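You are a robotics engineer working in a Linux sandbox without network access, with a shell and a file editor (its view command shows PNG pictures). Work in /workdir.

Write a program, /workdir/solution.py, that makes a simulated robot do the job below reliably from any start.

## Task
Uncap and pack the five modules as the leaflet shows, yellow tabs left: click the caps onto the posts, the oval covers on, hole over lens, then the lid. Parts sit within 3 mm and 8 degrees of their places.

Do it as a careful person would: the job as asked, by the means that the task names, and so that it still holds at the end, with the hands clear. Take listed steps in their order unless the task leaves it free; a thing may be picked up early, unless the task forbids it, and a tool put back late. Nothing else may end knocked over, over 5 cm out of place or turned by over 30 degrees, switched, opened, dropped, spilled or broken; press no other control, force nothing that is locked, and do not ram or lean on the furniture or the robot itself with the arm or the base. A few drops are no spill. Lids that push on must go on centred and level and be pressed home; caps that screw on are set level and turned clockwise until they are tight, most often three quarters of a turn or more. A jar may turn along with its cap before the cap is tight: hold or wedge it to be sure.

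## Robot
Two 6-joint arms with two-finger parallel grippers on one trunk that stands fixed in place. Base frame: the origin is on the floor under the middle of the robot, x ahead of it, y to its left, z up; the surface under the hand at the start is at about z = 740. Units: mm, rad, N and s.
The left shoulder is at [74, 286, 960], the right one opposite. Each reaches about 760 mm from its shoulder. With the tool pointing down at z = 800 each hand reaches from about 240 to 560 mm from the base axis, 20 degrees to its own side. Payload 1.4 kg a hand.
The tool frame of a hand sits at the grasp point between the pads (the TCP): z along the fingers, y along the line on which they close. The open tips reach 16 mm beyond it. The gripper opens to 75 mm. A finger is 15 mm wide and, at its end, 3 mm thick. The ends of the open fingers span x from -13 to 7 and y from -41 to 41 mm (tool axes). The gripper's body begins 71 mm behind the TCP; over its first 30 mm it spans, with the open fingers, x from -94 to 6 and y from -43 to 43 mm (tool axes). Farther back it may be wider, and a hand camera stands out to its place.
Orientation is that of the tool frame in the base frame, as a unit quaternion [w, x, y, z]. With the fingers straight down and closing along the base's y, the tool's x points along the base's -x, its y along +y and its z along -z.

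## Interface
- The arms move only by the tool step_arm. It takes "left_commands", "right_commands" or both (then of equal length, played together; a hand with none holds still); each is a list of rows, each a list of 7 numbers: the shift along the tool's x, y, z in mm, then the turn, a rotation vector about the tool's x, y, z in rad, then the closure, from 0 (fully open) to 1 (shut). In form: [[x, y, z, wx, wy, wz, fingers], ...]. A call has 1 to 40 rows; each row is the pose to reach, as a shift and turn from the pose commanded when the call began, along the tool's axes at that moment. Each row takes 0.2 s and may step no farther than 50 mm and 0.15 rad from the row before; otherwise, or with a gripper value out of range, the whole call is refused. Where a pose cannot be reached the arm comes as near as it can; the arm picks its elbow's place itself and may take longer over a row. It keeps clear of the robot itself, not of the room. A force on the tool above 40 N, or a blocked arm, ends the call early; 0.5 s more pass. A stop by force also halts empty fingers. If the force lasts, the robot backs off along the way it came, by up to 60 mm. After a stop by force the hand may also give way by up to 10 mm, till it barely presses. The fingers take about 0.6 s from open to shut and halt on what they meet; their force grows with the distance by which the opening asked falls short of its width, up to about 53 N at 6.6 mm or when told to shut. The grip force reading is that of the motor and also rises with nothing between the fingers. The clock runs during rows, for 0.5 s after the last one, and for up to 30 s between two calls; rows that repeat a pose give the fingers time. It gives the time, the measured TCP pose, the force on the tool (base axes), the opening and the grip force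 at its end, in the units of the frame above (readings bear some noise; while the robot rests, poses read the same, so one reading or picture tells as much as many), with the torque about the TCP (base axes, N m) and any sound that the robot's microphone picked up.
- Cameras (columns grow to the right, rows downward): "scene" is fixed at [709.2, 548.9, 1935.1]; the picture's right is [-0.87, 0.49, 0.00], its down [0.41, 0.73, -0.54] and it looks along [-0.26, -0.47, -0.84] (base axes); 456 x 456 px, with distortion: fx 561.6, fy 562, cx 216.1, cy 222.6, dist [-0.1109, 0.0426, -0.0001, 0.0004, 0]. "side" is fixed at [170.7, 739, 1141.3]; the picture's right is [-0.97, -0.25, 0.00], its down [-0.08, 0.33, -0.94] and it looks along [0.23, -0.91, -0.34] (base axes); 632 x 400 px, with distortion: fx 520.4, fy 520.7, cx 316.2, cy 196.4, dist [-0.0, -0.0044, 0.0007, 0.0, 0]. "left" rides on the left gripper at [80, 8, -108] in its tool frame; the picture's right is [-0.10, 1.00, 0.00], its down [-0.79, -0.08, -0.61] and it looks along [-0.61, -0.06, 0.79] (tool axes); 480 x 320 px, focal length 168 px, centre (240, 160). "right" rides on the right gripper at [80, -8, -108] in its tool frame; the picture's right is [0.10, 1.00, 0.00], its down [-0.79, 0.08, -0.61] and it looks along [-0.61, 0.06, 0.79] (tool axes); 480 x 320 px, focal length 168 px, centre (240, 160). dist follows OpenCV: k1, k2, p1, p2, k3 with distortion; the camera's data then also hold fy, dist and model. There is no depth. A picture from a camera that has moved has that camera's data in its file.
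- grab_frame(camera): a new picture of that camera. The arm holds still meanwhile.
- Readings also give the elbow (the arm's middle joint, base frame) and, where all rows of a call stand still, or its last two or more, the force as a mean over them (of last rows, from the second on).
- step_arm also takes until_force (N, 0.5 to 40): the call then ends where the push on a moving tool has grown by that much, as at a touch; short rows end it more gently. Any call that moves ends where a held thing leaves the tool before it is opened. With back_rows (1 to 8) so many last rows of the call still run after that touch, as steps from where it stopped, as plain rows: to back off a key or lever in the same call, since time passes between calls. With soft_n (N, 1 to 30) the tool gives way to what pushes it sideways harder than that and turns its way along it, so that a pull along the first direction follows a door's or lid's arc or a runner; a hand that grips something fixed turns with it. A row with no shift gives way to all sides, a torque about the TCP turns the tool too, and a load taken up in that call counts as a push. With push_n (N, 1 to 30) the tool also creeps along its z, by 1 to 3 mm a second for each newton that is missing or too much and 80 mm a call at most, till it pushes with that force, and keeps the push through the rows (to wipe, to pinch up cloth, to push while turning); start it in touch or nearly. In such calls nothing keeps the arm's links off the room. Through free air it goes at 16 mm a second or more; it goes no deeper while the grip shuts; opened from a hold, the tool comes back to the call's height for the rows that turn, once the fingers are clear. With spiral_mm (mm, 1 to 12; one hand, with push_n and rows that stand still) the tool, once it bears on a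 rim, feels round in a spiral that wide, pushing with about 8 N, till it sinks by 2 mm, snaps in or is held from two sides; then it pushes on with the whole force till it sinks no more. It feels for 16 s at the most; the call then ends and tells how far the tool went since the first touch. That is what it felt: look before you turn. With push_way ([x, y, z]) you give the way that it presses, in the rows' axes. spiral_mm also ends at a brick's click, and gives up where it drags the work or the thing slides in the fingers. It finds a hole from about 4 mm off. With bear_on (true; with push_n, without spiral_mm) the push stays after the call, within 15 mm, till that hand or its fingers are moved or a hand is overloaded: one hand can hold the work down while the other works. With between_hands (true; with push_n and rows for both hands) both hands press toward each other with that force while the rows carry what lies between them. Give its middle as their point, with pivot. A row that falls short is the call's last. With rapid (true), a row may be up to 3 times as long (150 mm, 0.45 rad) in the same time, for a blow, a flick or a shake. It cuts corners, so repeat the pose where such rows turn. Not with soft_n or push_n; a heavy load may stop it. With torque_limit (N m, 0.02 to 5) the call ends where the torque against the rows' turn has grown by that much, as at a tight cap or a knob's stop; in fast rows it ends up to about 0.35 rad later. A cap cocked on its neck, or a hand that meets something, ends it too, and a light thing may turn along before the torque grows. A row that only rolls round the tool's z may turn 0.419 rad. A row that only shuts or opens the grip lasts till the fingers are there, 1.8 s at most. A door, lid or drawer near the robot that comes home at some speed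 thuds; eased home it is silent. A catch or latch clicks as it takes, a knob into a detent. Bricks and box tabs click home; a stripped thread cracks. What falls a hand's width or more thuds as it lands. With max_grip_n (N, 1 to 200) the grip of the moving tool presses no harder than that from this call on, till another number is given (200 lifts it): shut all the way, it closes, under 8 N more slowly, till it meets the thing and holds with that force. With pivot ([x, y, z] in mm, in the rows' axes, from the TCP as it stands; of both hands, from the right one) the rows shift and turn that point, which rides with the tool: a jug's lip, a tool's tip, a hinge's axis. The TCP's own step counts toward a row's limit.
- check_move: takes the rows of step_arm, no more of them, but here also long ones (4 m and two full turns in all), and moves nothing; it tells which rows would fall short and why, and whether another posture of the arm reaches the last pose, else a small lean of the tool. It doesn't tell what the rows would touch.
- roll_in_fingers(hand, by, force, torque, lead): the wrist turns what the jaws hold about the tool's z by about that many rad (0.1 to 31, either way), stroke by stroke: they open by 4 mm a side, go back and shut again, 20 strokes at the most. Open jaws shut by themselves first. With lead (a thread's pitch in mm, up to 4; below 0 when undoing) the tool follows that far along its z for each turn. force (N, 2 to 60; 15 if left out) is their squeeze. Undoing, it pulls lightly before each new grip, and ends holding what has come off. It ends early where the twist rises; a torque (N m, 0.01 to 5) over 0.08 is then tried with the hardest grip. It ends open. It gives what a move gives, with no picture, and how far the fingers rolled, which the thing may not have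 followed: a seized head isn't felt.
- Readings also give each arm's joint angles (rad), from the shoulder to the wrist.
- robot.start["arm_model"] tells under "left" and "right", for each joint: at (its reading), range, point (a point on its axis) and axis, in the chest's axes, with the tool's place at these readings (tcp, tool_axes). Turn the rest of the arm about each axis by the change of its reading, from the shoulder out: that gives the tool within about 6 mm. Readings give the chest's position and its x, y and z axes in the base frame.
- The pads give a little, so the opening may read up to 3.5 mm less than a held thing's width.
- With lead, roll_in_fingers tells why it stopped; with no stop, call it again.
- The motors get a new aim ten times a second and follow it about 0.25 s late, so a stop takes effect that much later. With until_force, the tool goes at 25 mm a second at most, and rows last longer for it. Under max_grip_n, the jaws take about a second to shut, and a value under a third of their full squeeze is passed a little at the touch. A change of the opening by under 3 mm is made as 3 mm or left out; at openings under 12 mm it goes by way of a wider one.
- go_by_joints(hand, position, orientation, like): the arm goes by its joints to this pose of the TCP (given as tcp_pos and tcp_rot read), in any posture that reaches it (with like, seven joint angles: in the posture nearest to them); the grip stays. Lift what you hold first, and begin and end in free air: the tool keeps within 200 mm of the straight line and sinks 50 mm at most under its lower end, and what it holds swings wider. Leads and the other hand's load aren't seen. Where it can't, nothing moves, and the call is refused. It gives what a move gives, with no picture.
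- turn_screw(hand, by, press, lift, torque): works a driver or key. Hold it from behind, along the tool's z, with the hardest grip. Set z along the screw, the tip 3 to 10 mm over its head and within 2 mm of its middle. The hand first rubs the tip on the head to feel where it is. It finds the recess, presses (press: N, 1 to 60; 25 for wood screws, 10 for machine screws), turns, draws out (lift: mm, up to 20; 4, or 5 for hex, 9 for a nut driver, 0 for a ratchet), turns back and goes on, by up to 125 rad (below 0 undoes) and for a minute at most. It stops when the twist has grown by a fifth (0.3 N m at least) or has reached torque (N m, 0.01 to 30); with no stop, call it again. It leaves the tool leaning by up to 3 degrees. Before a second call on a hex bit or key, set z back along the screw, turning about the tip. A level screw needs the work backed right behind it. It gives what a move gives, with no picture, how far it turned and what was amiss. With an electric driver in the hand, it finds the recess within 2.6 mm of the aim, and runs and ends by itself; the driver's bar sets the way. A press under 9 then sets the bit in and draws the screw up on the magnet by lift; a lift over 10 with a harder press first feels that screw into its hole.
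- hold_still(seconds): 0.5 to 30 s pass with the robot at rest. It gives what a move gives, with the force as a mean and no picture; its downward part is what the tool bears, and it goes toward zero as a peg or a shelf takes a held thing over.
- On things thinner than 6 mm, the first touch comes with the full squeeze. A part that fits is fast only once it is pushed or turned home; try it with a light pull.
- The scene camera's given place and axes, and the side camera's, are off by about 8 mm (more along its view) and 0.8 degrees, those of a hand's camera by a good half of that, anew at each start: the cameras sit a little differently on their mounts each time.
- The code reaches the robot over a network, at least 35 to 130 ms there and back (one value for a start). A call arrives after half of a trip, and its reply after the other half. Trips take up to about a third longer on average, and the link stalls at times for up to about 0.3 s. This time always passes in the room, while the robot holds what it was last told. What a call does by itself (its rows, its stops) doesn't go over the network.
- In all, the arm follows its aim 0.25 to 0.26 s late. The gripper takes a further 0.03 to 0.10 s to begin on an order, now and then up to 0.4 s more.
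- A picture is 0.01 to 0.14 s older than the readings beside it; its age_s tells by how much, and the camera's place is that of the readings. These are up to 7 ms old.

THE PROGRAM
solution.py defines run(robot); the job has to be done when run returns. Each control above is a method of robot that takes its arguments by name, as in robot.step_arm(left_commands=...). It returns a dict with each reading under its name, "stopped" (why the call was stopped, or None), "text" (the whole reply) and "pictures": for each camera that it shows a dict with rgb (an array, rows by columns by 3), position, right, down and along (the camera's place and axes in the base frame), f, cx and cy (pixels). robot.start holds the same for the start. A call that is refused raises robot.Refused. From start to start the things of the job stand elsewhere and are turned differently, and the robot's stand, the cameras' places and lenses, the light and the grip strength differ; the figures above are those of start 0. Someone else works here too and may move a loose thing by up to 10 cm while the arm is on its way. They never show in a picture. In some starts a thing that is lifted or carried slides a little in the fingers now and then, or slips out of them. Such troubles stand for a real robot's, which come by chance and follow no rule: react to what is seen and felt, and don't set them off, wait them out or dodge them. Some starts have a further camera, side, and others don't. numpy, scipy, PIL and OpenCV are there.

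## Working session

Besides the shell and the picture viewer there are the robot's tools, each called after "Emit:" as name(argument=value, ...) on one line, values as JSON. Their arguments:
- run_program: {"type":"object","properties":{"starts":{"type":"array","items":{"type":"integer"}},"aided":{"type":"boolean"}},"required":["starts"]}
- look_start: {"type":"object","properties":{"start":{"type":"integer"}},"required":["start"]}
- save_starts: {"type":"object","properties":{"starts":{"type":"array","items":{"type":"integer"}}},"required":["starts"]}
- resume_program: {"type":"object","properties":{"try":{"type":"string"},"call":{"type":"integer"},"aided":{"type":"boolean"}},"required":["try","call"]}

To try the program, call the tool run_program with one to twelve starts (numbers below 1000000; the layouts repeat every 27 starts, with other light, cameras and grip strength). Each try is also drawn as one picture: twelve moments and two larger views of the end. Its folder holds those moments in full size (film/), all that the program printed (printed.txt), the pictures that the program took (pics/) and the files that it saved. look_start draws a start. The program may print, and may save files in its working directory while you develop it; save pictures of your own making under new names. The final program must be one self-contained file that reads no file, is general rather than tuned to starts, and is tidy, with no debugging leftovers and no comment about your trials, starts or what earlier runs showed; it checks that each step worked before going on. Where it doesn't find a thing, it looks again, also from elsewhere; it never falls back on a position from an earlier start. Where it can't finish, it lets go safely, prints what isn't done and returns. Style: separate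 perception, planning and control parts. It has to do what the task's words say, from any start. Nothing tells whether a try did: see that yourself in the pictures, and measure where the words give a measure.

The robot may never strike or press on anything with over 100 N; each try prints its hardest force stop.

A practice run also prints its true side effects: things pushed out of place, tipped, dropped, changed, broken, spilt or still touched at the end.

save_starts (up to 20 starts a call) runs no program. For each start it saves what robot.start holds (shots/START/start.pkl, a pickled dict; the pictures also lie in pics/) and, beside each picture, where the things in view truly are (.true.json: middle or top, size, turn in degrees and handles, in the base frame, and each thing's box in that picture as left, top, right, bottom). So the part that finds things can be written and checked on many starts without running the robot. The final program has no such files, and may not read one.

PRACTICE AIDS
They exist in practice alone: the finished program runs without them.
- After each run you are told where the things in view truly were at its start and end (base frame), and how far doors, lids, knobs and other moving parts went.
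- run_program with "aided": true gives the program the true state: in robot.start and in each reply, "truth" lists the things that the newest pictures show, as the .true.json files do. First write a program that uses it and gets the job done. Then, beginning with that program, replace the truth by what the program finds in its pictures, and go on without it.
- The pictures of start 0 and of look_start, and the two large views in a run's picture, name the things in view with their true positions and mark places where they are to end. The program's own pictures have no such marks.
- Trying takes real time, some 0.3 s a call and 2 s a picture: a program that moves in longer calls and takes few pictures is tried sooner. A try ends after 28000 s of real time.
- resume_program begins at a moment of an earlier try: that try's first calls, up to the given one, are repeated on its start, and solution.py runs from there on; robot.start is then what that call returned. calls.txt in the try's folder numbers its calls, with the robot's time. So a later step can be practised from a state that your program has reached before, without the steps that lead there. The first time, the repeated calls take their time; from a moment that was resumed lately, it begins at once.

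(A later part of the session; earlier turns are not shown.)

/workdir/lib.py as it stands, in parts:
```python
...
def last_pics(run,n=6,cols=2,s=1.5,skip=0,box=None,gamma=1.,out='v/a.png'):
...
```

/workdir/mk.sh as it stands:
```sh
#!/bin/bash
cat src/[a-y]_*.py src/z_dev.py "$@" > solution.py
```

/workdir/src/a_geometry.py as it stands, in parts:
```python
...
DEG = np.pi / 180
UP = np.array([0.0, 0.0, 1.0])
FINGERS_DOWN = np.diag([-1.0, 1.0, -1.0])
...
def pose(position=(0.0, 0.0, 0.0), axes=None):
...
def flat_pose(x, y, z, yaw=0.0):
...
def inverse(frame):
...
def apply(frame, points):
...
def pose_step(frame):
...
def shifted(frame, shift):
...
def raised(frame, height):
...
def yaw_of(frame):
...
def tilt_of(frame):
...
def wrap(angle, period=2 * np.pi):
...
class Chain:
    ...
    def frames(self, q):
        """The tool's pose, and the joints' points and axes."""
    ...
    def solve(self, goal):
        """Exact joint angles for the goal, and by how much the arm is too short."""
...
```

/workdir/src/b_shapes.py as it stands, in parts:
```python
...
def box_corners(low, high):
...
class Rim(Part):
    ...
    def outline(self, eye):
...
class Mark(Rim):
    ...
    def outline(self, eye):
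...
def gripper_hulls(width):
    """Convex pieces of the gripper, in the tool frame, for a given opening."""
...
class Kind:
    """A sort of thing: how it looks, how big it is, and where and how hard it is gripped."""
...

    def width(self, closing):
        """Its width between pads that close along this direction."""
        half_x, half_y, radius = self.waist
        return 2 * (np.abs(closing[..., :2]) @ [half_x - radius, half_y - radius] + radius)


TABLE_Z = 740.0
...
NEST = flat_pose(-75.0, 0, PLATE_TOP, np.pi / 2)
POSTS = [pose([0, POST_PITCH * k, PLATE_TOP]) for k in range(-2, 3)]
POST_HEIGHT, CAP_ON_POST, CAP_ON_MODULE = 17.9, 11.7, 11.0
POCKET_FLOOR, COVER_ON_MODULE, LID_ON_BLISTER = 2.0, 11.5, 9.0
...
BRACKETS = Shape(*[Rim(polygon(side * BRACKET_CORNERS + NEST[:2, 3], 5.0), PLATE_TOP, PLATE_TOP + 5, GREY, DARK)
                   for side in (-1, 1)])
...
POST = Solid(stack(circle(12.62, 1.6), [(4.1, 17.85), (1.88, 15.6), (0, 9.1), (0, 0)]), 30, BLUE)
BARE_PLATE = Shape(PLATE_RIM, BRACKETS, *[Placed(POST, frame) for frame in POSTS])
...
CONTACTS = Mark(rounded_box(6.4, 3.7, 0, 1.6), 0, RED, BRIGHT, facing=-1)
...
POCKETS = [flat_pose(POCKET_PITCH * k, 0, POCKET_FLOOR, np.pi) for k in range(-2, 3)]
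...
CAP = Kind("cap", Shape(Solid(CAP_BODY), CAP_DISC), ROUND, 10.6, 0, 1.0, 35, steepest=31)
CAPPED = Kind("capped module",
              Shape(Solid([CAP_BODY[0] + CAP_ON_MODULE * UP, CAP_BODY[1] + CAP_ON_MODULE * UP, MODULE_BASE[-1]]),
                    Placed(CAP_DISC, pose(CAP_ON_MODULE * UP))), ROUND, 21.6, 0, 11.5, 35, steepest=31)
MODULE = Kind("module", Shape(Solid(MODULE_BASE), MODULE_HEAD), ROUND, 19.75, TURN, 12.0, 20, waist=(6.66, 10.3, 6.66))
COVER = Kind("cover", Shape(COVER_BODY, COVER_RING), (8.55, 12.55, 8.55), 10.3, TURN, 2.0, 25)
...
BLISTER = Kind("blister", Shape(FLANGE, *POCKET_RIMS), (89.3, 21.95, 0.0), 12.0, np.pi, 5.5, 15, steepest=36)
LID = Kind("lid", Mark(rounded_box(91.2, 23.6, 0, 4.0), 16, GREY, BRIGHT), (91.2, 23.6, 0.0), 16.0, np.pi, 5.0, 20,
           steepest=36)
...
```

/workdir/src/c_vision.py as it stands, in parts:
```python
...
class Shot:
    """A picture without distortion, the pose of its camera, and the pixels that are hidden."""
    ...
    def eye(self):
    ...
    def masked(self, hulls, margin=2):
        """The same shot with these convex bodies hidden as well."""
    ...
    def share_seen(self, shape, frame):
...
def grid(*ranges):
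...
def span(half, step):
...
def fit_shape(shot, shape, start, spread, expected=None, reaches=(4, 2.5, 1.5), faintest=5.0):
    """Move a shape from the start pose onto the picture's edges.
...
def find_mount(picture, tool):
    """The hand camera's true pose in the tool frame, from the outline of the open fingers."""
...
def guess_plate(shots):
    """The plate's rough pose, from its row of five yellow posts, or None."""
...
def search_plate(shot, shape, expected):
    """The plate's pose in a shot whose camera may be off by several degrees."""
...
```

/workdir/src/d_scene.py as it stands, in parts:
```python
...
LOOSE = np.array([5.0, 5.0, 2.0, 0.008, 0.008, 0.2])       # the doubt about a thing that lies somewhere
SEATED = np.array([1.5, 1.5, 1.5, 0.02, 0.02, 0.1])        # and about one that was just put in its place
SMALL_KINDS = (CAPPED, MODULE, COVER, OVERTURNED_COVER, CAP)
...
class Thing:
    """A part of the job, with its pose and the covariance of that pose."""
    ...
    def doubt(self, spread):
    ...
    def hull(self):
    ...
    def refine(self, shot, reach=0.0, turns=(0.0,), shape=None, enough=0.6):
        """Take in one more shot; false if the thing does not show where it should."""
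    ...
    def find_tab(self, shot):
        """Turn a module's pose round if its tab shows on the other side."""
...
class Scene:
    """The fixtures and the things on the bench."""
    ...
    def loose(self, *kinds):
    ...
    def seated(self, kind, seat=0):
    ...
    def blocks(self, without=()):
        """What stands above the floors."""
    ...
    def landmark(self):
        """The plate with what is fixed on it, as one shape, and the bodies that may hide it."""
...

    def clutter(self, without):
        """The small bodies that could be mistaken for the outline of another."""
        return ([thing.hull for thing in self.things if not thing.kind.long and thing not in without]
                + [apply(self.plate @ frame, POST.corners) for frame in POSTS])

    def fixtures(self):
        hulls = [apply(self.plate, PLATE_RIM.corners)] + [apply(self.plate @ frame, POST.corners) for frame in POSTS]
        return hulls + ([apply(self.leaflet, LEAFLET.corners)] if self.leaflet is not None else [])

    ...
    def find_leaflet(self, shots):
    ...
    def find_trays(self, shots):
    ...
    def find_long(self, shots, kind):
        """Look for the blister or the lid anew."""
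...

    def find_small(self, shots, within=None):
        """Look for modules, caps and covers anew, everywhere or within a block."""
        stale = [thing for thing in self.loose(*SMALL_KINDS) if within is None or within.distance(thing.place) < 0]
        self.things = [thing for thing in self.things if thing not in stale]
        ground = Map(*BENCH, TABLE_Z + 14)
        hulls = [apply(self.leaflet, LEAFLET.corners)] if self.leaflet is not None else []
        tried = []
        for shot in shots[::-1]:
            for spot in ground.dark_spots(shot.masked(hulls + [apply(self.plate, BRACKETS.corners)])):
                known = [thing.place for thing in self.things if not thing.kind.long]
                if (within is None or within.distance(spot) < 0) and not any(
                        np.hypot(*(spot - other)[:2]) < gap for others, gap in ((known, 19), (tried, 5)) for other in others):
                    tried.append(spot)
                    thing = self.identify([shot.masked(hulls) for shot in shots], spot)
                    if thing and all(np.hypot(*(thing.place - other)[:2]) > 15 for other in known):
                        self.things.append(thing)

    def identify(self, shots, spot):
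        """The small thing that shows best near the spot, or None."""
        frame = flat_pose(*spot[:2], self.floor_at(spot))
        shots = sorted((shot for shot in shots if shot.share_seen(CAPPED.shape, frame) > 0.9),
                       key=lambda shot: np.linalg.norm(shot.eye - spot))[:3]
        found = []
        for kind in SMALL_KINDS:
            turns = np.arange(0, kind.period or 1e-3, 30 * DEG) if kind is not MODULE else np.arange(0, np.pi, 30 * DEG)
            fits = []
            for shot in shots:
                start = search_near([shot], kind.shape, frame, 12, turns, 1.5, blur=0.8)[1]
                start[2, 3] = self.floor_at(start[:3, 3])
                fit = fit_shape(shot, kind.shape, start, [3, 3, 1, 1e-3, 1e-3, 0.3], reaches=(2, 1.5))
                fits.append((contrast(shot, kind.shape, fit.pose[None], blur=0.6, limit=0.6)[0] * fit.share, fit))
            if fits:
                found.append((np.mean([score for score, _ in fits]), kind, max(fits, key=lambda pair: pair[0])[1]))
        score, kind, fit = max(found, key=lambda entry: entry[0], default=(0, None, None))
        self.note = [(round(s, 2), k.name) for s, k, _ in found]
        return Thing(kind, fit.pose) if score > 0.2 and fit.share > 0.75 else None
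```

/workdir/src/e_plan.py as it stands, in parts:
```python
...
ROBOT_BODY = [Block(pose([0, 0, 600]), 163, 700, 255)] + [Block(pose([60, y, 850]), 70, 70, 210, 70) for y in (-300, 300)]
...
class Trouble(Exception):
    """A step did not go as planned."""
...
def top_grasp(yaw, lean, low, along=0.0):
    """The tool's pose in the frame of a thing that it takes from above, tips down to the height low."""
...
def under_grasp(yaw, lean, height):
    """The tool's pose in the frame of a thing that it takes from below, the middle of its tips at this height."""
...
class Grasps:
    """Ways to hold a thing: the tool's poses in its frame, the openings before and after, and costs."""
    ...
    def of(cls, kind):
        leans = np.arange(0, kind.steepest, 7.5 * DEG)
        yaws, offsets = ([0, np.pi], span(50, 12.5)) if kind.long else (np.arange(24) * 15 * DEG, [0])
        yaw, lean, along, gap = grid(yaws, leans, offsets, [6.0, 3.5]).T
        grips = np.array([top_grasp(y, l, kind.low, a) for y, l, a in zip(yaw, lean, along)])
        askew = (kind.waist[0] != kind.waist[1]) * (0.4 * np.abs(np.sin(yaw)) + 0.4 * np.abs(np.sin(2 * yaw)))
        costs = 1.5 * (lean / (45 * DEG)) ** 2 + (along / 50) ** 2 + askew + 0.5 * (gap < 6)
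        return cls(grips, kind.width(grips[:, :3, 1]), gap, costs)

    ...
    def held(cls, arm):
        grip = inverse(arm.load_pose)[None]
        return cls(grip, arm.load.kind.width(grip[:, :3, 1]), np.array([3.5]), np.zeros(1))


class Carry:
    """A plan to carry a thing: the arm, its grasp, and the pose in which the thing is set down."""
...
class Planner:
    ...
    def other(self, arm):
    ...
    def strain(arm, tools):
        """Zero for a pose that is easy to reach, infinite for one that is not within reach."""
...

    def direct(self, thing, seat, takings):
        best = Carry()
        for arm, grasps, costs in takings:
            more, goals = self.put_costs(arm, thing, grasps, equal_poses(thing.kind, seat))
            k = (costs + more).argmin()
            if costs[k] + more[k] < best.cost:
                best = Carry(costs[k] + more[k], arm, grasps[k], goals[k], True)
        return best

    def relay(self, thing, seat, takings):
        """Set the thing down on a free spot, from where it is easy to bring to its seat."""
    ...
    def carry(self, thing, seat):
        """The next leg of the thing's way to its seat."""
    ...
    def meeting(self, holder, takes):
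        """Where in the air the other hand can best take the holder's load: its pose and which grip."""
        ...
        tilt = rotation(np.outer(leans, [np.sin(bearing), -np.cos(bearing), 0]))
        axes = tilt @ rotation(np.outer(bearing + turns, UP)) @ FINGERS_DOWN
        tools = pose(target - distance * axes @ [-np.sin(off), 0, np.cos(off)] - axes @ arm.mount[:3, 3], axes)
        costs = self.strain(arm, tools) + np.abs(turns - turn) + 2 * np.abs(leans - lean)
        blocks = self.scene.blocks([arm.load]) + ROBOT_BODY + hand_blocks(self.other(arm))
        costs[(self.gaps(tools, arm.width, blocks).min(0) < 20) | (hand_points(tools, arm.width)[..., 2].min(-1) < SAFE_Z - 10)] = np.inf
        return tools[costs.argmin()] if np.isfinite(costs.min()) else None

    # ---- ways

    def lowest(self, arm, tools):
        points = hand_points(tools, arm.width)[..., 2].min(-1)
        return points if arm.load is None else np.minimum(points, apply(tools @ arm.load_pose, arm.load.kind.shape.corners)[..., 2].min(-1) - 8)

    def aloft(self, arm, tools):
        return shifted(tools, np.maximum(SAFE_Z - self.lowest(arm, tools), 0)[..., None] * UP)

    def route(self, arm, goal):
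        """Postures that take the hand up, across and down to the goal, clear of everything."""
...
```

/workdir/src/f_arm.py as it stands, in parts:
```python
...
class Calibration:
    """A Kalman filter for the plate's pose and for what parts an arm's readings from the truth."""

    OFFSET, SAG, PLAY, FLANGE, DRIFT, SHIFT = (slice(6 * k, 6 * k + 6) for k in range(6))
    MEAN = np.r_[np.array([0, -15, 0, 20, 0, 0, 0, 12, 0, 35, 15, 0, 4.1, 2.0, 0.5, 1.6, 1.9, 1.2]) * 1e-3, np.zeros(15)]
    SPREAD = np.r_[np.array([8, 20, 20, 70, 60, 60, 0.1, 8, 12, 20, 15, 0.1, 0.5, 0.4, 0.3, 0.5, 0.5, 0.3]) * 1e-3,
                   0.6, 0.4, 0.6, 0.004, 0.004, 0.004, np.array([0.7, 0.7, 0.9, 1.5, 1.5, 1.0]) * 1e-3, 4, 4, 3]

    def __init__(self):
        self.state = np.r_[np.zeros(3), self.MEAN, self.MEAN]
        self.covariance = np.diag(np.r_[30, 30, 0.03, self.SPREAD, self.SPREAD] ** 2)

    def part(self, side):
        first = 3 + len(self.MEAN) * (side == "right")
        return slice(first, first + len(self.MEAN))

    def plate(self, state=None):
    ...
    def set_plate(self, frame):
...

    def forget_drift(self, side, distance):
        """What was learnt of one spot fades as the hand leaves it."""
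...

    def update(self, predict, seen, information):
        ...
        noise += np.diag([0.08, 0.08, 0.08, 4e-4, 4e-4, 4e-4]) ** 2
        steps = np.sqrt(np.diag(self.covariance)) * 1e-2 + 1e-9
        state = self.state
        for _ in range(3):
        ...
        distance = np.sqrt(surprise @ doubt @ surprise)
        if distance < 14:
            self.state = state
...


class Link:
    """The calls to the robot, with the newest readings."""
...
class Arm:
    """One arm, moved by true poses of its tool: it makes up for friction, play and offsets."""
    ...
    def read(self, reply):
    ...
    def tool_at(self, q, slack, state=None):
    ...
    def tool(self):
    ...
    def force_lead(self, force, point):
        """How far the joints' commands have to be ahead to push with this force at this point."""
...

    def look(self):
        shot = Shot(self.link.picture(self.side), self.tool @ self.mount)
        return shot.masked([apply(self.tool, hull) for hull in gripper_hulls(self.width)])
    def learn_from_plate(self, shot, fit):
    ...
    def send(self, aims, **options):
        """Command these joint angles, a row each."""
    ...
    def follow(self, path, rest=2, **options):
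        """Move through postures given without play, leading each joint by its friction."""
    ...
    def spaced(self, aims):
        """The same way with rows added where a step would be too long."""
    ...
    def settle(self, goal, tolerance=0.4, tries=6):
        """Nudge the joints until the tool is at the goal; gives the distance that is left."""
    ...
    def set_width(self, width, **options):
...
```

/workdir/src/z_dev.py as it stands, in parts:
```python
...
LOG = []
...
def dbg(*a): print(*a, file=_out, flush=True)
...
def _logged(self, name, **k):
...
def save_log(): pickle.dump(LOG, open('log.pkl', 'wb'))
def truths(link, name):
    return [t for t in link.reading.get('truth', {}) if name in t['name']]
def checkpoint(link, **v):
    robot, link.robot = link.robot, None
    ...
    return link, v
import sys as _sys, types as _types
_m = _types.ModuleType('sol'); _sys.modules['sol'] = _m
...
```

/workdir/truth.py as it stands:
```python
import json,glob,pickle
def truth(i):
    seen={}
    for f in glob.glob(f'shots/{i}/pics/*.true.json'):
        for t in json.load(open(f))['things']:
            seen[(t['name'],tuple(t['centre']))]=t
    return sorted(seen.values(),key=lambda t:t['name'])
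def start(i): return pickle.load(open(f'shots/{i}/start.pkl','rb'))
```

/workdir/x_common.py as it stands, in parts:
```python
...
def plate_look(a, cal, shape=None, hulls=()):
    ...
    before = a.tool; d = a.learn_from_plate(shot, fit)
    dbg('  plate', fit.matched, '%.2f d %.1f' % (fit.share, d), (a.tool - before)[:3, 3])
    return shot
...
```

```bash
cd /workdir && cat > src/g_skills.py <<'EOF'


# ======================================================================================
# Control: looking, taking, handing over and pressing home
# ======================================================================================

class Hands:
    """What the two arms can do with the things of the scene."""

    CALIBRATION_VIEWS = [(0, 15, 290, 18), (35, 25, 240, 15), (-35, 25, 240, 15), (0, 35, 210, 12), (0, 5, 230, 30),
                         (50, 5, 220, 22), (-50, 10, 220, 22), (0, 20, 200, 16)]    # turn, lean, distance, off centre

    def __init__(self, robot):
        self.link, self.calibration = Link(robot), Calibration()
        self.left, self.right = self.arms = [Arm(self.link, side, self.calibration) for side in ("left", "right")]
        self.scene = Scene(None)
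        self.planner = Planner(self.scene, self.arms)

    # ---- getting about

    def travel(self, arm, goal, rest=3):
        reply = arm.follow(self.planner.route(arm, goal), rest)
        self.carry_along()
        if reply["stopped"] or np.linalg.norm((arm.tool - goal)[:3, 3]) > 15:
            raise Trouble(f"the {arm.side} hand did not get through: {reply['stopped']}")

    def move(self, arm, goal, speed=60.0, rest=3):
        reply = arm.move(goal, speed, rest)
        self.carry_along()
        if reply["stopped"]:
            raise Trouble(f"the {arm.side} hand was stopped: {reply['stopped']}")
        return reply

    def stand_by(self, arm):
        station = arm.station(-0.5, 300, 900)
        if np.linalg.norm((arm.tool - station)[:3, 3]) > 30:
            self.travel(arm, station, 0)

    def carry_along(self):
        for arm in self.arms:
            if arm.load:
                arm.load.pose = arm.tool @ arm.load_pose

    # ---- looking

    def look(self, arm):
        """A shot from the hand's camera; the plate, if it is in view, corrects the arm's pose."""
        self.carry_along()
        shot = arm.look().masked(self.planner.other(arm).hulls())
        shape, hulls = self.scene.landmark()
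        clear = shot.masked(hulls)
        if np.linalg.norm(shot.eye - apply(self.scene.plate, [-40, 0, 0])) < 300 and clear.share_seen(shape, self.scene.plate) > 0.4:
            fit = fit_shape(clear, shape, self.scene.plate, [4, 4, 4, 0.02, 0.02, 0.02], reaches=(6, 4, 2.5, 1.5))
            before = arm.tool
            if fit.share > 0.6 and fit.matched > 50:
                d = arm.learn_from_plate(shot, fit)
                self.carry_along()
                dbg('    plate', fit.matched, '%.2f d %.1f' % (fit.share, d), (arm.tool - before)[:3, 3])  # DEV
            else: dbg('    plate poor', fit.matched, '%.2f' % fit.share)  # DEV
        return shot

    def calibrate(self, arm):
        """Learn the arm's errors from views of the plate."""
        shots = []
        for turn, lean, distance, off in self.CALIBRATION_VIEWS:
            view = self.planner.view(arm, apply(self.scene.plate, [-35, 0, 8]), distance, turn * DEG, lean * DEG, off * DEG)
            if view is not None:
                self.travel(arm, view)
                shot = arm.look().masked(self.planner.other(arm).hulls())
                fit = search_plate(shot, BARE_PLATE, self.scene.plate)
                d = arm.learn_from_plate(shot, fit) if fit.share > 0.6 else 99
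                dbg('  cal', arm.side, fit.matched, '%.2f d %.1f' % (fit.share, d))  # DEV
                if d < Calibration.OUTLIER:
                    self.scene.plate = self.calibration.plate()
                    shots.append(shot)
        return shots

    def sight(self, arm, thing, reach=0.0, turns=(0.0,), shape=None):
        """Look at a thing and bring its pose up to date."""
        shot = self.look(arm).masked(self.scene.clutter([thing], arm.tool @ arm.mount), 1)
        if not thing.refine(shot, reach, turns, shape):
            raise Trouble(f"the {thing.kind.name} is not where it was")
        if thing.kind is MODULE:
            thing.find_tab(shot)
        show(self, 'sight', thing)  # DEV
        return shot

    def check_load(self, arm, shot):
        """See that the load is still in the fingers, and how it sits there."""
        thing = arm.load
        if arm.width < Grasps.held(arm).widths[0] - 6:
            arm.load = None
            raise Trouble(f"the {thing.kind.name} slipped out of the fingers")
        spin = np.kron(np.eye(2), arm.load_pose[:3, :3])
        thing.doubt(spin.T @ np.diag(np.square([0.8, 0.2, 0.8, 0.01, 0.03, 0.03])) @ spin)
        before = thing.pose
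        if thing.refine(shot):
            arm.load_pose = inverse(arm.tool) @ thing.pose
            dbg('    in hand', inverse(arm.tool)[:3, :3] @ (thing.pose - before)[:3, 3], pose_step(inverse(before) @ thing.pose)[3:] / DEG)  # DEV
        else: dbg('    in hand: no fit')  # DEV
        show(self, 'held', thing)  # DEV

    # ---- taking and letting go

    def close_on(self, arm, thing, squeeze):
        grip = inverse(thing.pose) @ arm.tool
        width = thing.kind.width(grip[:3, 1]) if grip[2, 2] < 0 else 2 * thing.kind.size[0]
        arm.set_width(0, max_grip_n=squeeze)
        dbg('    closed', arm.width, 'expected %.1f' % width)  # DEV
        if not width - 5 < arm.width < width + 2.5:
            raise Trouble(f"the fingers did not close on the {thing.kind.name}")
        arm.load, arm.load_pose = thing, inverse(arm.tool) @ thing.pose
        arm.load_pose[1, 3] = 0.0

    def let_go(self, arm, gap=4.0):
        self.carry_along()
        arm.set_width(arm.width + 1 + 2 * gap)
        arm.load = None

    def take(self, thing, plan_for):
        """Pick a thing up as the plan has it, which is made anew if the thing lies otherwise."""
        for attempt in range(3):
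            plan, before = plan_for(thing), thing.pose
            if plan.arm is None:
                raise Trouble(f"no hand can take the {thing.kind.name}")
            arm = plan.arm
            dbg('  plan', arm.side, 'cost %.1f' % plan.cost, 'final', plan.final, 'lean %.0f' % (180 - tilt_of(plan.grasp.grips) / DEG), 'open %.1f' % plan.grasp.openings, None if plan.goal is None else plan.goal[:3, 3])  # DEV
            self.stand_by(self.planner.other(arm))
            arm.closure = 1 - plan.grasp.openings / Arm.OPEN
            self.travel(arm, self.planner.side_view(arm, thing.level @ plan.grasp.grips))
            thing.doubt(LOOSE)
            self.sight(arm, thing, 12, span(24 * DEG, 8 * DEG) if thing.kind.period else [0])
            change = pose_step(inverse(before) @ thing.pose)
            if np.linalg.norm(change[:2]) < 5 and abs(change[5]) < 10 * DEG:
                break
        for height in (26, 14):
            self.move(arm, raised(thing.level @ plan.grasp.grips, height + (thing.kind.height - thing.kind.low - 10) * (height < 20)))
            self.sight(arm, thing, 3)
        goal = thing.level @ plan.grasp.grips
        self.move(arm, goal, 30)
        left = arm.settle(goal, 0.7, 3)
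        dbg('    settled %.1f' % left)  # DEV
        self.close_on(arm, thing, thing.kind.squeeze)
        self.move(arm, raised(arm.tool, 22), 50)
        self.check_load(arm, self.look(arm))
        return plan

    # ---- setting down

    def push(self, arm, force, point, shares=(0.3, 0.55, 0.8, 1.0)):
        """Push harder and harder until something clicks; gives the sound, if any."""
        base, lead, last, heard = arm.aim_q, arm.force_lead(force, point), 0.0, None
        for share in shares:
            reply = arm.send(arm.spaced([base + s * lead for s in ((last + share) / 2, share, share, share)]))
            last, heard = share, reply.get("heard")
            dbg('    push %.0f' % (share * np.linalg.norm(force)), heard, arm.force, arm.tool[:3, 3], arm.width)  # DEV
            if heard or reply["stopped"]:
                break
        return heard

    def relax(self, arm):
        arm.send(arm.spaced([arm.q] * 2))
        self.carry_along()

    def lower_onto(self, arm, goal_of, entry, watch=None):
        """Bring the load over its goal, line it up there, and lower it until it is borne."""
        def above(height):
            return raised(goal_of() @ inverse(arm.load_pose), height)

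        self.travel(arm, above(entry + 24))
        for height in (entry + 8, entry + 2):
            shot = self.look(arm)
            self.check_load(arm, shot)
            if watch:
                watch(shot.masked([arm.load.hull], 1))
            self.move(arm, above(height), 30)
        left = arm.settle(above(entry + 2), 0.4)
        dbg('    lined up %.1f' % left); show(self, 'lined', arm.load, arm)  # DEV
        reply = self.move(arm, above(-1), 12)
        dbg('    lowered', pose_step(inverse(goal_of()) @ arm.load.pose)[:3], arm.force, reply.get('heard'))  # DEV
        return reply.get("heard")

    def set_down(self, arm, goal):
        thing = arm.load
        self.travel(arm, raised(goal @ inverse(arm.load_pose), 14))
        self.check_load(arm, self.look(arm))
        self.move(arm, raised(goal @ inverse(arm.load_pose), -2), 20)
        self.relax(arm)
        self.let_go(arm)
        thing.pose = flat_pose(*thing.place[:2], goal[2, 3], yaw_of(thing.pose))
        thing.doubt(LOOSE)
        self.move(arm, raised(arm.tool, 35))
        self.sight(arm, thing, 5)

    # ---- from hand to hand

    def hand_over(self, holder, takes, shape, squeeze):
        """Let the other hand take hold of the holder's load from the far side; gives its way back."""
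        thing, taker = holder.load, self.planner.other(holder)
        place, grasp = self.planner.meeting(holder, takes)
        back = -np.sign(grasp.grips[2, 2])
        dbg('  meeting', place[:3, 3], place[:3, 2])  # DEV
        self.travel(holder, place @ inverse(holder.load_pose))
        taker.closure = 1 - grasp.openings / Arm.OPEN
        self.check_load(holder, self.look(holder))
        seen = Thing(thing.kind, thing.pose)
        seen.tab = thing.tab
        seen.doubt([4, 4, 4, 0.02, 0.02, 0.2])
        aside = 30 * grasp.grips[:3, 1] * np.sign((place @ grasp.grips)[2, 1])
        for k, shift in enumerate((aside + [0, 0, 55 * back], -aside + [0, 0, 40 * back], [0, 0, 30 * back], [0, 0, 14 * back])):
            goal = seen.pose @ pose(shift) @ grasp.grips
            self.travel(taker, goal) if k == 0 else self.move(taker, goal)
            shot, before = taker.look(), seen.pose
            turns = np.arange(0, np.pi, 10 * DEG) if k == 0 and shape is CONTACTS else [0]
            if not seen.refine(shot, 10 if k == 0 else 3, turns, shape):
                raise Trouble(f"the {taker.side} hand does not see the {thing.kind.name} in the other")
            spin = flat_pose(0, 0, 0, -yaw_of(inverse(before) @ seen.pose))
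            grasp.grips, aside = spin @ grasp.grips, spin[:3, :3] @ aside
            dbg('    taker sees', pose_step(inverse(thing.pose) @ seen.pose) / [1, 1, 1, DEG, DEG, DEG], np.sqrt(np.diag(seen.covariance))[:3])  # DEV
        goal = seen.pose @ grasp.grips
        self.move(taker, goal, 25)
        taker.settle(goal, 0.7, 3)
        self.close_on(taker, seen, squeeze)
        return seen

    def draw_back(self, arm, way, distance=45.0):
        self.move(arm, shifted(arm.tool, distance * way), 50, 0)
EOF
cat > src/h_job.py <<'EOF'


# ======================================================================================
# The job
# ======================================================================================

class Job(Hands):
    SURVEY = {"left": [(300, 180), (300, 400), (470, 400), (470, 180)],
              "right": [(250, -50), (230, -250), (230, -420), (400, -450), (400, -250), (580, -400), (580, -150)]}
    ENTRY = {CAP: 7.0, BLISTER: 6.0, MODULE: 11.0, COVER: 9.5, LID: 16.0}       # how far each goes into or over its seat

    def prepare(self):
        pictures = self.link.reading["pictures"]
        for arm in self.arms:
            arm.mount = find_mount(pictures[arm.side], arm.read_pose)[0]
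        self.scene.plate = guess_plate([Shot(pictures[name]) for name in ("scene", "side") if name in pictures])
        self.calibration.set_plate(self.scene.plate)
        shots = []
        for arm in (self.right, self.left):
            self.stand_by(self.planner.other(arm))
            shots += self.calibrate(arm)
        self.calibration.fix_plate()
        self.scene.find_leaflet(shots[::3])

    def survey(self):
        shots = []
        for arm in self.arms:
            self.stand_by(self.planner.other(arm))
            arm.closure = 0.0
            for target in self.SURVEY[arm.side]:
                view = self.planner.view(arm, np.array([*target, TABLE_Z]), 270)
                if view is not None:
                    self.travel(arm, view)
                    shots.append(self.look(arm))
        self.scene.find_trays(shots)
        self.scene.find_long(shots, BLISTER)
        self.scene.find_long(shots, LID)
        self.scene.find_small(shots, (CAPPED, COVER))
        for thing in self.scene.things: show(self, 'survey', thing)  # DEV

    def seat_pose(self, kind, seat):
        scene = self.scene
        if kind is BLISTER:
            return scene.plate @ NEST
        if kind is CAP:
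            return raised(scene.plate @ POSTS[seat], CAP_ON_POST)
        if kind is COVER:
            return raised(scene.seated(MODULE, seat).level, COVER_ON_MODULE)
        blister = scene.seated(BLISTER).level
        return raised(blister, LID_ON_BLISTER) if kind is LID else blister @ POCKETS[seat]

    def bring(self, thing, seat):
        """Carry the thing to its seat, by way of a free spot if need be."""
        def plan_for(thing):
            return self.planner.carry(thing, self.seat_pose(thing.kind, seat))

        plan = self.take(thing, plan_for)
        if plan.final:
            self.seat(plan.arm, seat, plan.goal)
        else:
            self.set_down(plan.arm, plan.goal)

    def seat(self, arm, seat, goal):
        thing, kind = arm.load, arm.load.kind
        spin = flat_pose(0, 0, 0, yaw_of(inverse(self.seat_pose(kind, seat)) @ goal))
        spin = flat_pose(0, 0, 0, round(yaw_of(spin) / kind.period) * kind.period) if kind.period else spin
        module = self.scene.seated(MODULE, seat) if kind is COVER else None

        def watch(shot):
            ok = module.refine(shot.masked(self.scene.clutter([module, thing], shot.camera), 1), 2)
            show(self, 'module %s' % ok, module)  # DEV

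        if module:
            module.doubt([1.0, 1.0, 0.3, 0.003, 0.003, 0.05])
        heard = self.lower_onto(arm, lambda: self.seat_pose(kind, seat) @ spin, self.ENTRY[kind], watch if module else None)
        if not heard:
            heard = self.push(arm, -UP * {BLISTER: 5, MODULE: 8}.get(kind, 26), thing.place)
        self.relax(arm)
        dbg('    seated', pose_step(inverse(self.seat_pose(kind, seat) @ spin) @ thing.pose) / [1, 1, 1, DEG, DEG, DEG])  # DEV
        self.let_go(arm)
        thing.pose, thing.seat = self.seat_pose(kind, seat) @ spin, seat
        if kind is BLISTER:
            thing.pose = self.seat_pose(kind, seat)
        self.move(arm, raised(arm.tool, 35))
        thing.doubt(SEATED)
        self.sight(arm, thing, 2)

    def uncap(self, capped):
        holder = self.take(capped, self.planner.lift).arm
        taker = self.planner.other(holder)
        closing = yaw_of(inverse(holder.load_pose) @ pose(axes=FINGERS_DOWN))
        options = grid([-closing - np.pi / 2, -closing + np.pi / 2], [-30 * DEG, -20 * DEG])
        takes = Grasps(np.array([under_grasp(yaw, lean, 5.0) for yaw, lean in options]), np.full(4, 25.0), np.full(4, 10.0), np.zeros(4))
        capped.kind = MODULE
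        self.scene.things.append(Thing(CAP, capped.pose @ pose(CAP_ON_MODULE * UP)))
EOF
python - <<'EOF'
s=open('/workdir/src/f_arm.py').read()
s=s.replace("""    def forget_drift(""","""    def fix_plate(self):
        \"\"\"Take the plate's pose as exact from now on.\"\"\"
        self.covariance = self.covariance - self.covariance[:, :3] @ np.linalg.solve(self.covariance[:3, :3], self.covariance[:3])
        self.covariance[:3], self.covariance[:, :3] = 0.0, 0.0

    def forget_drift(""")
s=s.replace("if distance < 14:","if distance < self.OUTLIER:")
s=s.replace("""    def __init__(self):
        self.state = np.r_[np.zeros(3)""","""    OUTLIER = 14.0

    def __init__(self):
        self.state = np.r_[np.zeros(3)""").replace("4, 4, 3]\n\n    OUTLIER","4, 4, 3]\n    OUTLIER")
s=s.replace("""    def look(self):
""","""    def hulls(self):
        \"\"\"Convex bodies that hold the whole arm.\"\"\"
        hand = gripper_hulls(self.width) + [box_corners((-90, -45, -215), (5, 45, -100)), box_corners((0, -22, -134), (104, 22, -102))]
        joints, cube = self.chain.frames(self.q)[1], box_corners((-45,) * 3, (45,) * 3)
        return [apply(self.tool, hull) for hull in hand] + [np.vstack([a + cube, b + cube]) for a, b in zip(joints[:4], joints[1:5])]

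    def look(self):
""")
s=s.replace("max(np.diag","max(np.diag")
s=s.replace("steps = np.sqrt(np.diag(self.covariance)) * 1e-2 + 1e-9","steps = np.sqrt(np.abs(np.diag(self.covariance))) * 1e-2 + 1e-7")
open('/workdir/src/f_arm.py','w').write(s)
EOF
```

```text
(no output)
```

```bash
cd /workdir && python - <<'EOF'
def sub(f, *pairs):
    s=open(f).read()
    for a,b in zip(pairs[::2],pairs[1::2]):
        assert s.count(a)==1,(f,a,s.count(a))
        s=s.replace(a,b)
    open(f,'w').write(s)
open('ed.py','w').write('''def sub(f, *pairs):
    f='/workdir/src/'+f if '/' not in f else f
    s=open(f).read()
    for a,b in zip(pairs[::2],pairs[1::2]):
        assert s.count(a)==1,(f,a,s.count(a))
        s=s.replace(a,b)
    open(f,'w').write(s)
def cut(f, a, b, new):
    """replace from the start of a up to the start of b (b=None: to the end)"""
    f='/workdir/src/'+f if '/' not in f else f
    s=open(f).read(); assert s.count(a)==1,(a,s.count(a)); i=s.index(a); j=len(s) if b is None else s.index(b,i+1)
    open(f,'w').write(s[:i]+new+s[j:])
''')
from ed import *
sub('b_shapes.py','''    def width(self, closing):
        """Its width between pads that close along this direction."""
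        half_x, half_y, radius = self.waist
        return 2 * (np.abs(closing[..., :2]) @ [half_x - radius, half_y - radius] + radius)
''','''    def width(self, grips):
        """Its width between the pads, for poses of the tool in its frame."""
        above, below = (2 * (np.abs(grips[..., :2, 1]) @ [half_x - radius, half_y - radius] + radius)
                        for half_x, half_y, radius in (self.waist, self.size))
        return np.where(grips[..., 2, 2] < 0, above, below)
''')
sub('e_plan.py','return cls(grips, kind.width(grips[:, :3, 1]), gap, costs)','return cls(grips, kind.width(grips), gap, costs)',
'''        return cls(grip, arm.load.kind.width(grip[:, :3, 1]), np.array([3.5]), np.zeros(1))
''','''        return cls(grip, arm.load.kind.width(grip), np.array([3.5]), np.zeros(1))

    @classmethod
    def facing(cls, kind, held):
        """Grasps from the far side of a thing that is held with this grip, the fingers crossed."""
        closing = np.arctan2(held[1, 1], held[0, 1])
        if held[2, 2] < 0:
            grips = [under_grasp(turn - closing, lean, 5.0) for turn, lean in grid([0, np.pi], [-30 * DEG, -20 * DEG])]
        else:
            grips = [top_grasp(turn + closing, lean, kind.low + 2) for turn, lean in grid([0, np.pi], [0, 15 * DEG])]
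        return cls(np.array(grips), kind.width(np.array(grips)), np.full(4, 10.0), np.zeros(4))
''',
'''    def direct(self, thing, seat, takings):''','''    def lift(self, thing):
        """The easiest way to pick the thing up."""
        return min((Carry(costs.min(), arm, grasps[costs.argmin()]) for arm, grasps, costs in self.takings(thing)),
                   key=lambda plan: plan.cost, default=Carry())

    def direct(self, thing, seat, takings):''',
'''    # ---- ways
''','''    def side_view(self, arm, tool):
        """A pose above and beside a grasp, for a first close look at the thing."""
        tools = raised(tool, 60) @ pose(np.outer([35, -35, 0], [0, 1, 0]))
        gaps = self.gaps(tools, 60.0, self.scene.blocks(self.scene.things) + ROBOT_BODY).min(0)
        return tools[(self.strain(arm, tools) + np.maximum(15 - gaps, 0) + [0, 0, 2]).argmin()]

    # ---- ways
''')
cut('d_scene.py','    def clutter(','    def fixtures(','''    def clutter(self, thing):
        """The small bodies that could hide this thing or be mistaken for its outline."""
        hulls = [other.hull for other in self.things if not other.kind.long and other is not thing]
        hulls += [apply(self.plate @ frame, POST.corners) for frame in POSTS]
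        return [hull for hull in hulls if thing.kind.long or np.hypot(*(hull.mean(0) - thing.place)[:2]) > 10]

''')
sub('d_scene.py','def find_small(self, shots, within=None):','def find_small(self, shots, kinds=SMALL_KINDS, within=None):',
 'for shot in shots], spot)','for shot in shots], spot, kinds)','def identify(self, shots, spot):','def identify(self, shots, spot, kinds):','        for kind in SMALL_KINDS:\n            turns','        for kind in kinds:\n            turns',
 'hulls + [apply(self.plate, BRACKETS.corners)]','hulls + [apply(self.plate, BARE_PLATE.corners)]')
sub('g_skills.py','self.scene.clutter([thing], arm.tool @ arm.mount), 1)','self.scene.clutter(thing), 1)',
'''        grip = inverse(thing.pose) @ arm.tool
        width = thing.kind.width(grip[:3, 1]) if grip[2, 2] < 0 else 2 * thing.kind.size[0]
''','''        width = thing.kind.width(inverse(thing.pose) @ arm.tool)
''',
'''    def hand_over(self, holder, takes, shape, squeeze):
        """Let the other hand take hold of the holder's load from the far side; gives its way back."""
        thing, taker = holder.load, self.planner.other(holder)
        place, grasp = self.planner.meeting(holder, takes)
''','''    def join(self, holder, kind, shape, squeeze):
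        """Let the other hand take hold of the holder's load from the far side, where it shows this shape."""
        thing, taker = holder.load, self.planner.other(holder)
        place, grasp = self.planner.meeting(holder, Grasps.facing(kind, inverse(holder.load_pose)))
''','''        seen = Thing(thing.kind, thing.pose)
        seen.tab = thing.tab
''','''        seen = Thing(kind, thing.pose)
''','''    def check_load(self, arm, shot):''','''    def check_load(self, arm, shot, turns=(0.0,)):''','''        if thing.refine(shot):
            arm.load_pose''','''        if thing.refine(shot, 2 * (len(turns) > 1), turns):
            arm.load_pose''',
'''        if not thing.refine(shot, reach, turns, shape):
            raise Trouble(f"the {thing.kind.name} is not where it was")
''','''        if not thing.refine(shot, reach, turns, shape):
            if thing.seat is not None: dbg('    NOT SEEN'); return shot  # DEV
            raise Trouble(f"the {thing.kind.name} is not where it was")
''')
sub('h_job.py','self.scene.clutter([module, thing], shot.camera)','self.scene.clutter(module)')
cut('h_job.py','    def uncap(',None,'''    def free_seats(self, kind):
        return [seat for seat in range(5) if not self.scene.seated(kind, seat)]

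    def best_seat(self, thing):
        """The free seat that is easiest to fill with this thing; the far ones first, if they are easy."""
        takings = self.planner.takings(thing)
        seats = self.free_seats(thing.kind)
        costs = [min(self.planner.direct(thing, self.seat_pose(thing.kind, seat), takings).cost, 9) for seat in seats]
        return seats[int(np.argmin(costs))]

    def uncap(self, capped):
        scene = self.scene
        holder = self.take(capped, self.planner.lift).arm
        taker = self.planner.other(holder)
        module = self.join(holder, MODULE, CONTACTS, 40)
        postures = [(arm.q, arm.slack) for arm in (holder, taker)]
        axis = module.pose[:3, 2]
        heard = self.push(holder, 20 * axis, capped.place)
        self.draw_back(holder, axis)
        cap = Thing(CAP, capped.pose)
        holder.load, holder.load_pose = cap, holder.load_pose @ pose(CAP_ON_MODULE * UP)
        scene.things = [thing for thing in scene.things if thing is not capped] + [cap, module]
        self.move(taker, shifted(taker.tool, [-20, 170 * taker.chain.mirror, 0]), 150, 0)
        module.find_tab(self.look(taker))
        self.check_load(holder, self.look(holder))
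        seat = self.best_seat(cap)
        plan = self.planner.carry(cap, self.seat_pose(CAP, seat))
        dbg('  cap to', seat, plan.cost, plan.final)  # DEV
        self.seat(holder, seat, plan.goal) if plan.final else self.set_down(holder, plan.goal)

        give, take = (arm.tool_at(*posture) for arm, posture in zip((taker, holder), postures[::-1]))
        holder.closure = 1 - 40 / Arm.OPEN
        self.travel(holder, shifted(take, 60 * axis))
        self.move(taker, give, 120)
        taker.settle(give, 0.7, 3)
        self.move(holder, shifted(take, 20 * axis), 50)
        module.find_tab(self.look(holder))
        self.move(holder, take, 25)
        holder.settle(take, 0.7, 3)
        self.carry_along()
        self.close_on(holder, module, MODULE.squeeze)
        self.let_go(taker, 8)
        self.draw_back(taker, -axis)
        self.stand_by(taker)
        module.find_tab(self.look(holder))
        self.check_load(holder, self.look(holder), span(40 * DEG, 10 * DEG))
        waiting = self.free_seats(MODULE)[len(scene.loose(MODULE)) - 1]
        plan = self.planner.relay(module, self.seat_pose(MODULE, waiting), self.planner.takings(module))
        dbg('  park at', plan.goal[:3, 3], plan.cost, 'tab', module.tab)  # DEV
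        self.set_down(holder, plan.goal)
''')
cut('z_dev.py','def truths(','def checkpoint(','''_TRUE = {'blister': 'blister', 'cap': 'round transport', 'capped module': 'sample', 'module': 'sample', 'cover': 'oval', 'overturned cover': 'oval'}
def show(hands, label, thing, arm=None):
    T = [t for t in LOG[-1]['reply'].get('truth', []) if t['name'].startswith(_TRUE.get(thing.kind.name, '?'))]
    if arm: hands.carry_along()
    text = ''
    if T:
        mid = apply(thing.pose, [0, 0, {'blister': 6, 'cap': 5.4, 'cover': 5.15, 'overturned cover': 5.15}.get(thing.kind.name, 10)])
        t = min(T, key=lambda t: np.linalg.norm(mid - t['centre']))
        text = 'err %s yaw %.1f' % ((mid - t['centre']).round(1), wrap(yaw_of(thing.pose) - t.get('yaw', 0) * DEG, thing.kind.period or 1e-9) / DEG)
    dbg('   ', _logged.n, label, thing.kind.name, thing.place.round(1), 'yaw %.0f' % (yaw_of(thing.pose) / DEG), text, 'tab %.2f' % thing.tab if thing.kind is MODULE else '')
def _kind(name): return next(v for v in globals().values() if isinstance(v, Kind) and v.name == name)
Kind.__reduce__ = lambda self: (_kind, (self.name,))
''')
cut('z_dev.py','def checkpoint(','import sys as','''def checkpoint(job, **v):
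    link = job.link; robot, link.robot = link.robot, None
    pickle.dump((job, v), open('ck%d.pkl' % _logged.n, 'wb')); link.robot = robot; dbg('checkpoint', _logged.n, 'cpu %.0f' % time.process_time())
def restore(robot, run, n):
    import glob
    job, v = pickle.load(open(glob.glob(f'/workdir/runs/{run}*/ck{n}.pkl')[0], 'rb'))
    job.link.robot = robot; _logged.n = n
    return job
''')
open('src/z_dev.py','a').write("_kind.__module__ = 'sol'; _m._kind = _kind\n")
EOF
cat > e13.py <<'EOF'
import traceback
def run(robot):
    job = Job(robot); sc = job.scene
    try:
        job.prepare(); job.survey(); checkpoint(job)
        while sc.loose(BLISTER): job.bring(sc.loose(BLISTER)[0], 0)
        checkpoint(job)
        job.uncap(sc.loose(CAPPED)[0]); checkpoint(job)
    except Exception:
        dbg(traceback.format_exc())
    finally:
        save_log()
EOF
./mk.sh e13.py; python -c "
import pickle,glob
from truth import *
print(truth(24)[0])"
```

```text
{'name': 'blister strip', 'centre': [310.0, -299.0, 746.0], 'size': [179.0, 44.0, 12.0], 'yaw': -86.0, 'tilt': 0, 'foot_top_z': [740.0, 751.0], 'box': [42, 114, 122, 146]}
```

Emit:
run_program(starts=[24], aided=true)

```text
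start 24: the program ran to its end; ended at 238 s after 110 calls; force stops 0; side effects: strip cap is still touched; picture: runs/020_start24/film.png
truly, at the start (base frame, mm): blister strip middle [310.0, -299.0, 746.0], turned -86.0 degrees; sample module middle [412.0, 304.0, 758.0], turned -71.0 degrees; sample module middle [379.0, 205.0, 758.0], turned -166.0 degrees; sample module middle [338.0, 271.0, 758.0], turned 4.0 degrees; sample module middle [295.0, 338.0, 758.0], turned -126.0 degrees; sample module middle [261.0, 236.0, 758.0], turned 54.0 degrees; round transport cap middle [412.0, 304.0, 765.0], turned -71.0 degrees; oval face cover middle [406.0, -262.0, 753.0], turned 169.0 degrees; round transport cap middle [379.0, 205.0, 765.0], turned -166.0 degrees; oval face cover middle [461.0, -327.0, 753.0], turned 99.0 degrees; round transport cap middle [338.0, 271.0, 765.0], turned 4.0 degrees; oval face cover middle [616.0, -304.0, 745.0], turned 54.0 degrees; round transport cap middle [295.0, 338.0, 765.0], turned -126.0 degrees; oval face cover middle [477.0, -455.0, 745.0], turned 40.0 degrees; round transport cap middle [261.0, 236.0, 765.0], turned 54.0 degrees; oval face cover middle [475.0, -400.0, 753.0], turned 17.0 degrees
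truly, at the end (base frame, mm): blister strip middle [345.0, -21.0, 756.0], turned -90.0 degrees; sample module middle [412.0, 304.0, 758.0], turned -71.0 degrees; sample module middle [379.0, 205.0, 758.0], turned -166.0 degrees; sample module middle [338.0, 271.0, 758.0], turned 4.0 degrees; sample module middle [295.0, 338.0, 758.0], turned -126.0 degrees; sample module middle [340.0, 6.0, 861.0], turned 10.0 degrees; round transport cap middle [412.0, 304.0, 765.0], turned -71.0 degrees; oval face cover middle [406.0, -262.0, 753.0], turned 169.0 degrees; round transport cap middle [379.0, 205.0, 765.0], turned -166.0 degrees; oval face cover middle [461.0, -327.0, 753.0], turned 99.0 degrees; round transport cap middle [338.0, 271.0, 765.0], turned 4.0 degrees; oval face cover middle [616.0, -304.0, 745.0], turned 54.0 degrees; round transport cap middle [295.0, 338.0, 765.0], turned -126.0 degrees; oval face cover middle [477.0, -455.0, 745.0], turned 40.0 degrees; round transport cap middle [340.0, 13.0, 863.0], turned 10.0 degrees; oval face cover middle [475.0, -400.0, 753.0], turned 17.0 degrees
```

```bash
cd /workdir && cat runs/020_start24/dev.txt | cut -c1-220
```

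```text
  cal right 243 0.97 d 1.6
  cal right 212 0.97 d 1.8
  cal right 234 0.92 d 2.9
  cal right 198 0.90 d 3.9
  cal right 216 0.99 d 4.2
  cal right 225 0.99 d 1.5
  cal right 228 0.99 d 2.0
  cal right 219 0.98 d 1.7
  cal left 238 0.94 d 1.5
  cal left 245 0.96 d 3.6
  cal left 196 0.93 d 4.0
  cal left 192 0.87 d 2.6
  cal left 215 0.97 d 5.2
  cal left 229 0.97 d 2.5
  cal left 228 0.98 d 2.8
  cal left 210 0.94 d 2.1
    58 survey blister [ 308. -298.  740.] yaw 95 err [-2.  1.  0.] yaw 0.5 
    58 survey lid [ 204. -382.  740.] yaw 69  
    58 survey cover [ 619.6 -309.   740.7] yaw 54 err [ 3.6 -5.   0.8] yaw -0.1 
    58 survey cover [ 478.5 -460.4  740.4] yaw 39 err [ 1.5 -5.4  0.5] yaw -0.7 
    58 survey cover [ 403.2 -263.6  748.4] yaw 171 err [-2.8 -1.6  0.6] yaw 1.6 
    58 survey cover [ 458.4 -328.3  748.4] yaw 99 err [-2.6 -1.3  0.6] yaw -0.3 
    58 survey cover [ 473.7 -400.6  747.9] yaw -156 err [-1.3 -0.6  0. ] yaw -173.2 
    58 survey capped module [261.3 236.7 748.2] yaw 2 err [0.3 0.7 0.2] yaw -0.0 
    58 survey capped module [335.6 271.  748.1] yaw -1 err [-2.4 -0.   0.1] yaw 0.0 
    58 survey capped module [375.7 205.1 747.8] yaw -6 err [-3.3  0.1 -0.2] yaw -0.0 
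    58 survey capped module [411.1 302.9 748.2] yaw 4 err [-0.9 -1.1  0.2] yaw -0.0 
    58 survey capped module [293.7 337.3 747.9] yaw 4 err [-1.3 -0.7 -0.1] yaw 0.0 
checkpoint 58 cpu 55
  plan right cost 0.0 final True lean 0 open 55.9 [347.78 -20.15 750.  ]
    60 sight blister [ 309.6 -299.4  739.6] yaw 94 err [-0.4 -0.4 -0.4] yaw -0.2 
    62 sight blister [ 310.1 -299.4  739.8] yaw 94 err [ 0.  -0.4 -0.2] yaw -0.3 
    64 sight blister [ 310.2 -299.6  739.9] yaw 94 err [ 0.2 -0.6 -0.1] yaw -0.3 
    settled 0.3
    closed 43.6 expected 44.7
    in hand [ 0.15 -0.04 -1.06] [-0.07  0.07  0.04]
    71 held blister [ 311.8 -299.4  763.9] yaw 94 err [-0.2 -1.4  0.9] yaw -0.2 
    plate 135 0.98 d 5.3 [-1.33  0.7  -0.42]
    in hand [ 0.07 -0.04 -0.17] [-0.11 -0.02 -0.02]
    73 held blister [341.2 -18.9 776.3] yaw 90 err [ 3.2 -1.  -0.7] yaw -0.7 
    plate 123 0.98 d 4.3 [ 0.84 -0.75 -0.02]
    in hand [ 0.04  0.   -0.04] [-0.11  0.08  0.03]
    75 held blister [347.7 -22.6 764.7] yaw 90 err [ 2.7 -0.5 -0.3] yaw -0.4 
    lined up 0.8
    82 lined blister [347.8 -20.5 757.3] yaw 90 err [ 1.8  1.5 -0.7] yaw 0.1 
    lowered [ 0.58 -0.61  2.34] [-2.3 -0.5  3.5] None
    push 2 None [ 0.2 -0.6  5.6] [347.44 -19.8  769.23] 43.6
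    push 3 None [ 0.3 -0.5  7.3] [347.32 -19.86 768.85] 43.6
    push 4 None [-2.1 -1.1  9.1] [347.21 -19.77 768.47] 43.6
    push 5 None [0.7 1.  7.5] [347.23 -19.73 768.47] 43.6
    seated [-0.06  0.66 -1.39  0.24 -0.02 -0.04]
    plate 266 0.80 d 8.3 [ 1.35  0.08 -0.03]
    91 sight blister [347.6 -20.8 750.2] yaw 90 err [2.7 0.2 0.2] yaw -0.5 
checkpoint 91 cpu 56
  plan left cost 0.0 final False lean 0 open 36.8 None
    94 sight capped module [258.9 236.7 748.2] yaw 2 err [-2.1  0.7  0.2] yaw 0.0 
    96 sight capped module [259.4 236.1 748.7] yaw 2 err [-1.6  0.1  0.7] yaw 0.0 
    98 sight capped module [259.2 236.1 748.8] yaw 2 err [-1.8  0.1  0.8] yaw -0.0 
    settled 1.8
    closed 23.6 expected 24.8
    in hand [-0.49  0.2  -0.59] [-0.06 -1.23 -0.  ]
    105 held capped module [260.  235.7 771.8] yaw 2 err [-2.3 -0.3  0.8] yaw 0.0 
  meeting [340.   0. 860.] [0.   0.98 0.22]
    plate 327 0.87 d 8.1 [ 2.72 -0.85  1.52]
    in hand [ 0.02  0.06 -0.1 ] [-0.07  0.05  0.  ]
    107 held capped module [341.9   0.2 860.2] yaw -9 err [3.  2.9 1.5] yaw -0.0 
Traceback (most recent call last):
  File "solution.py", line 1979, in run
    job.uncap(sc.loose(CAPPED)[0]); checkpoint(job)
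    ~~~~~~~~~^^^^^^^^^^^^^^^^^^^^^
  File "solution.py", line 1894, in uncap
    module = self.join(holder, MODULE, CONTACTS, 40)
  File "solution.py", line 1781, in join
    raise Trouble(f"the {taker.side} hand does not see the {thing.kind.name} in the other")
sol.Trouble: the right hand does not see the capped module in the other
```

```bash
cd /workdir && python -c "
from lib import *
last_pics('020',9,3,1.2,gamma=.7)"
```

```text
(no output)
```

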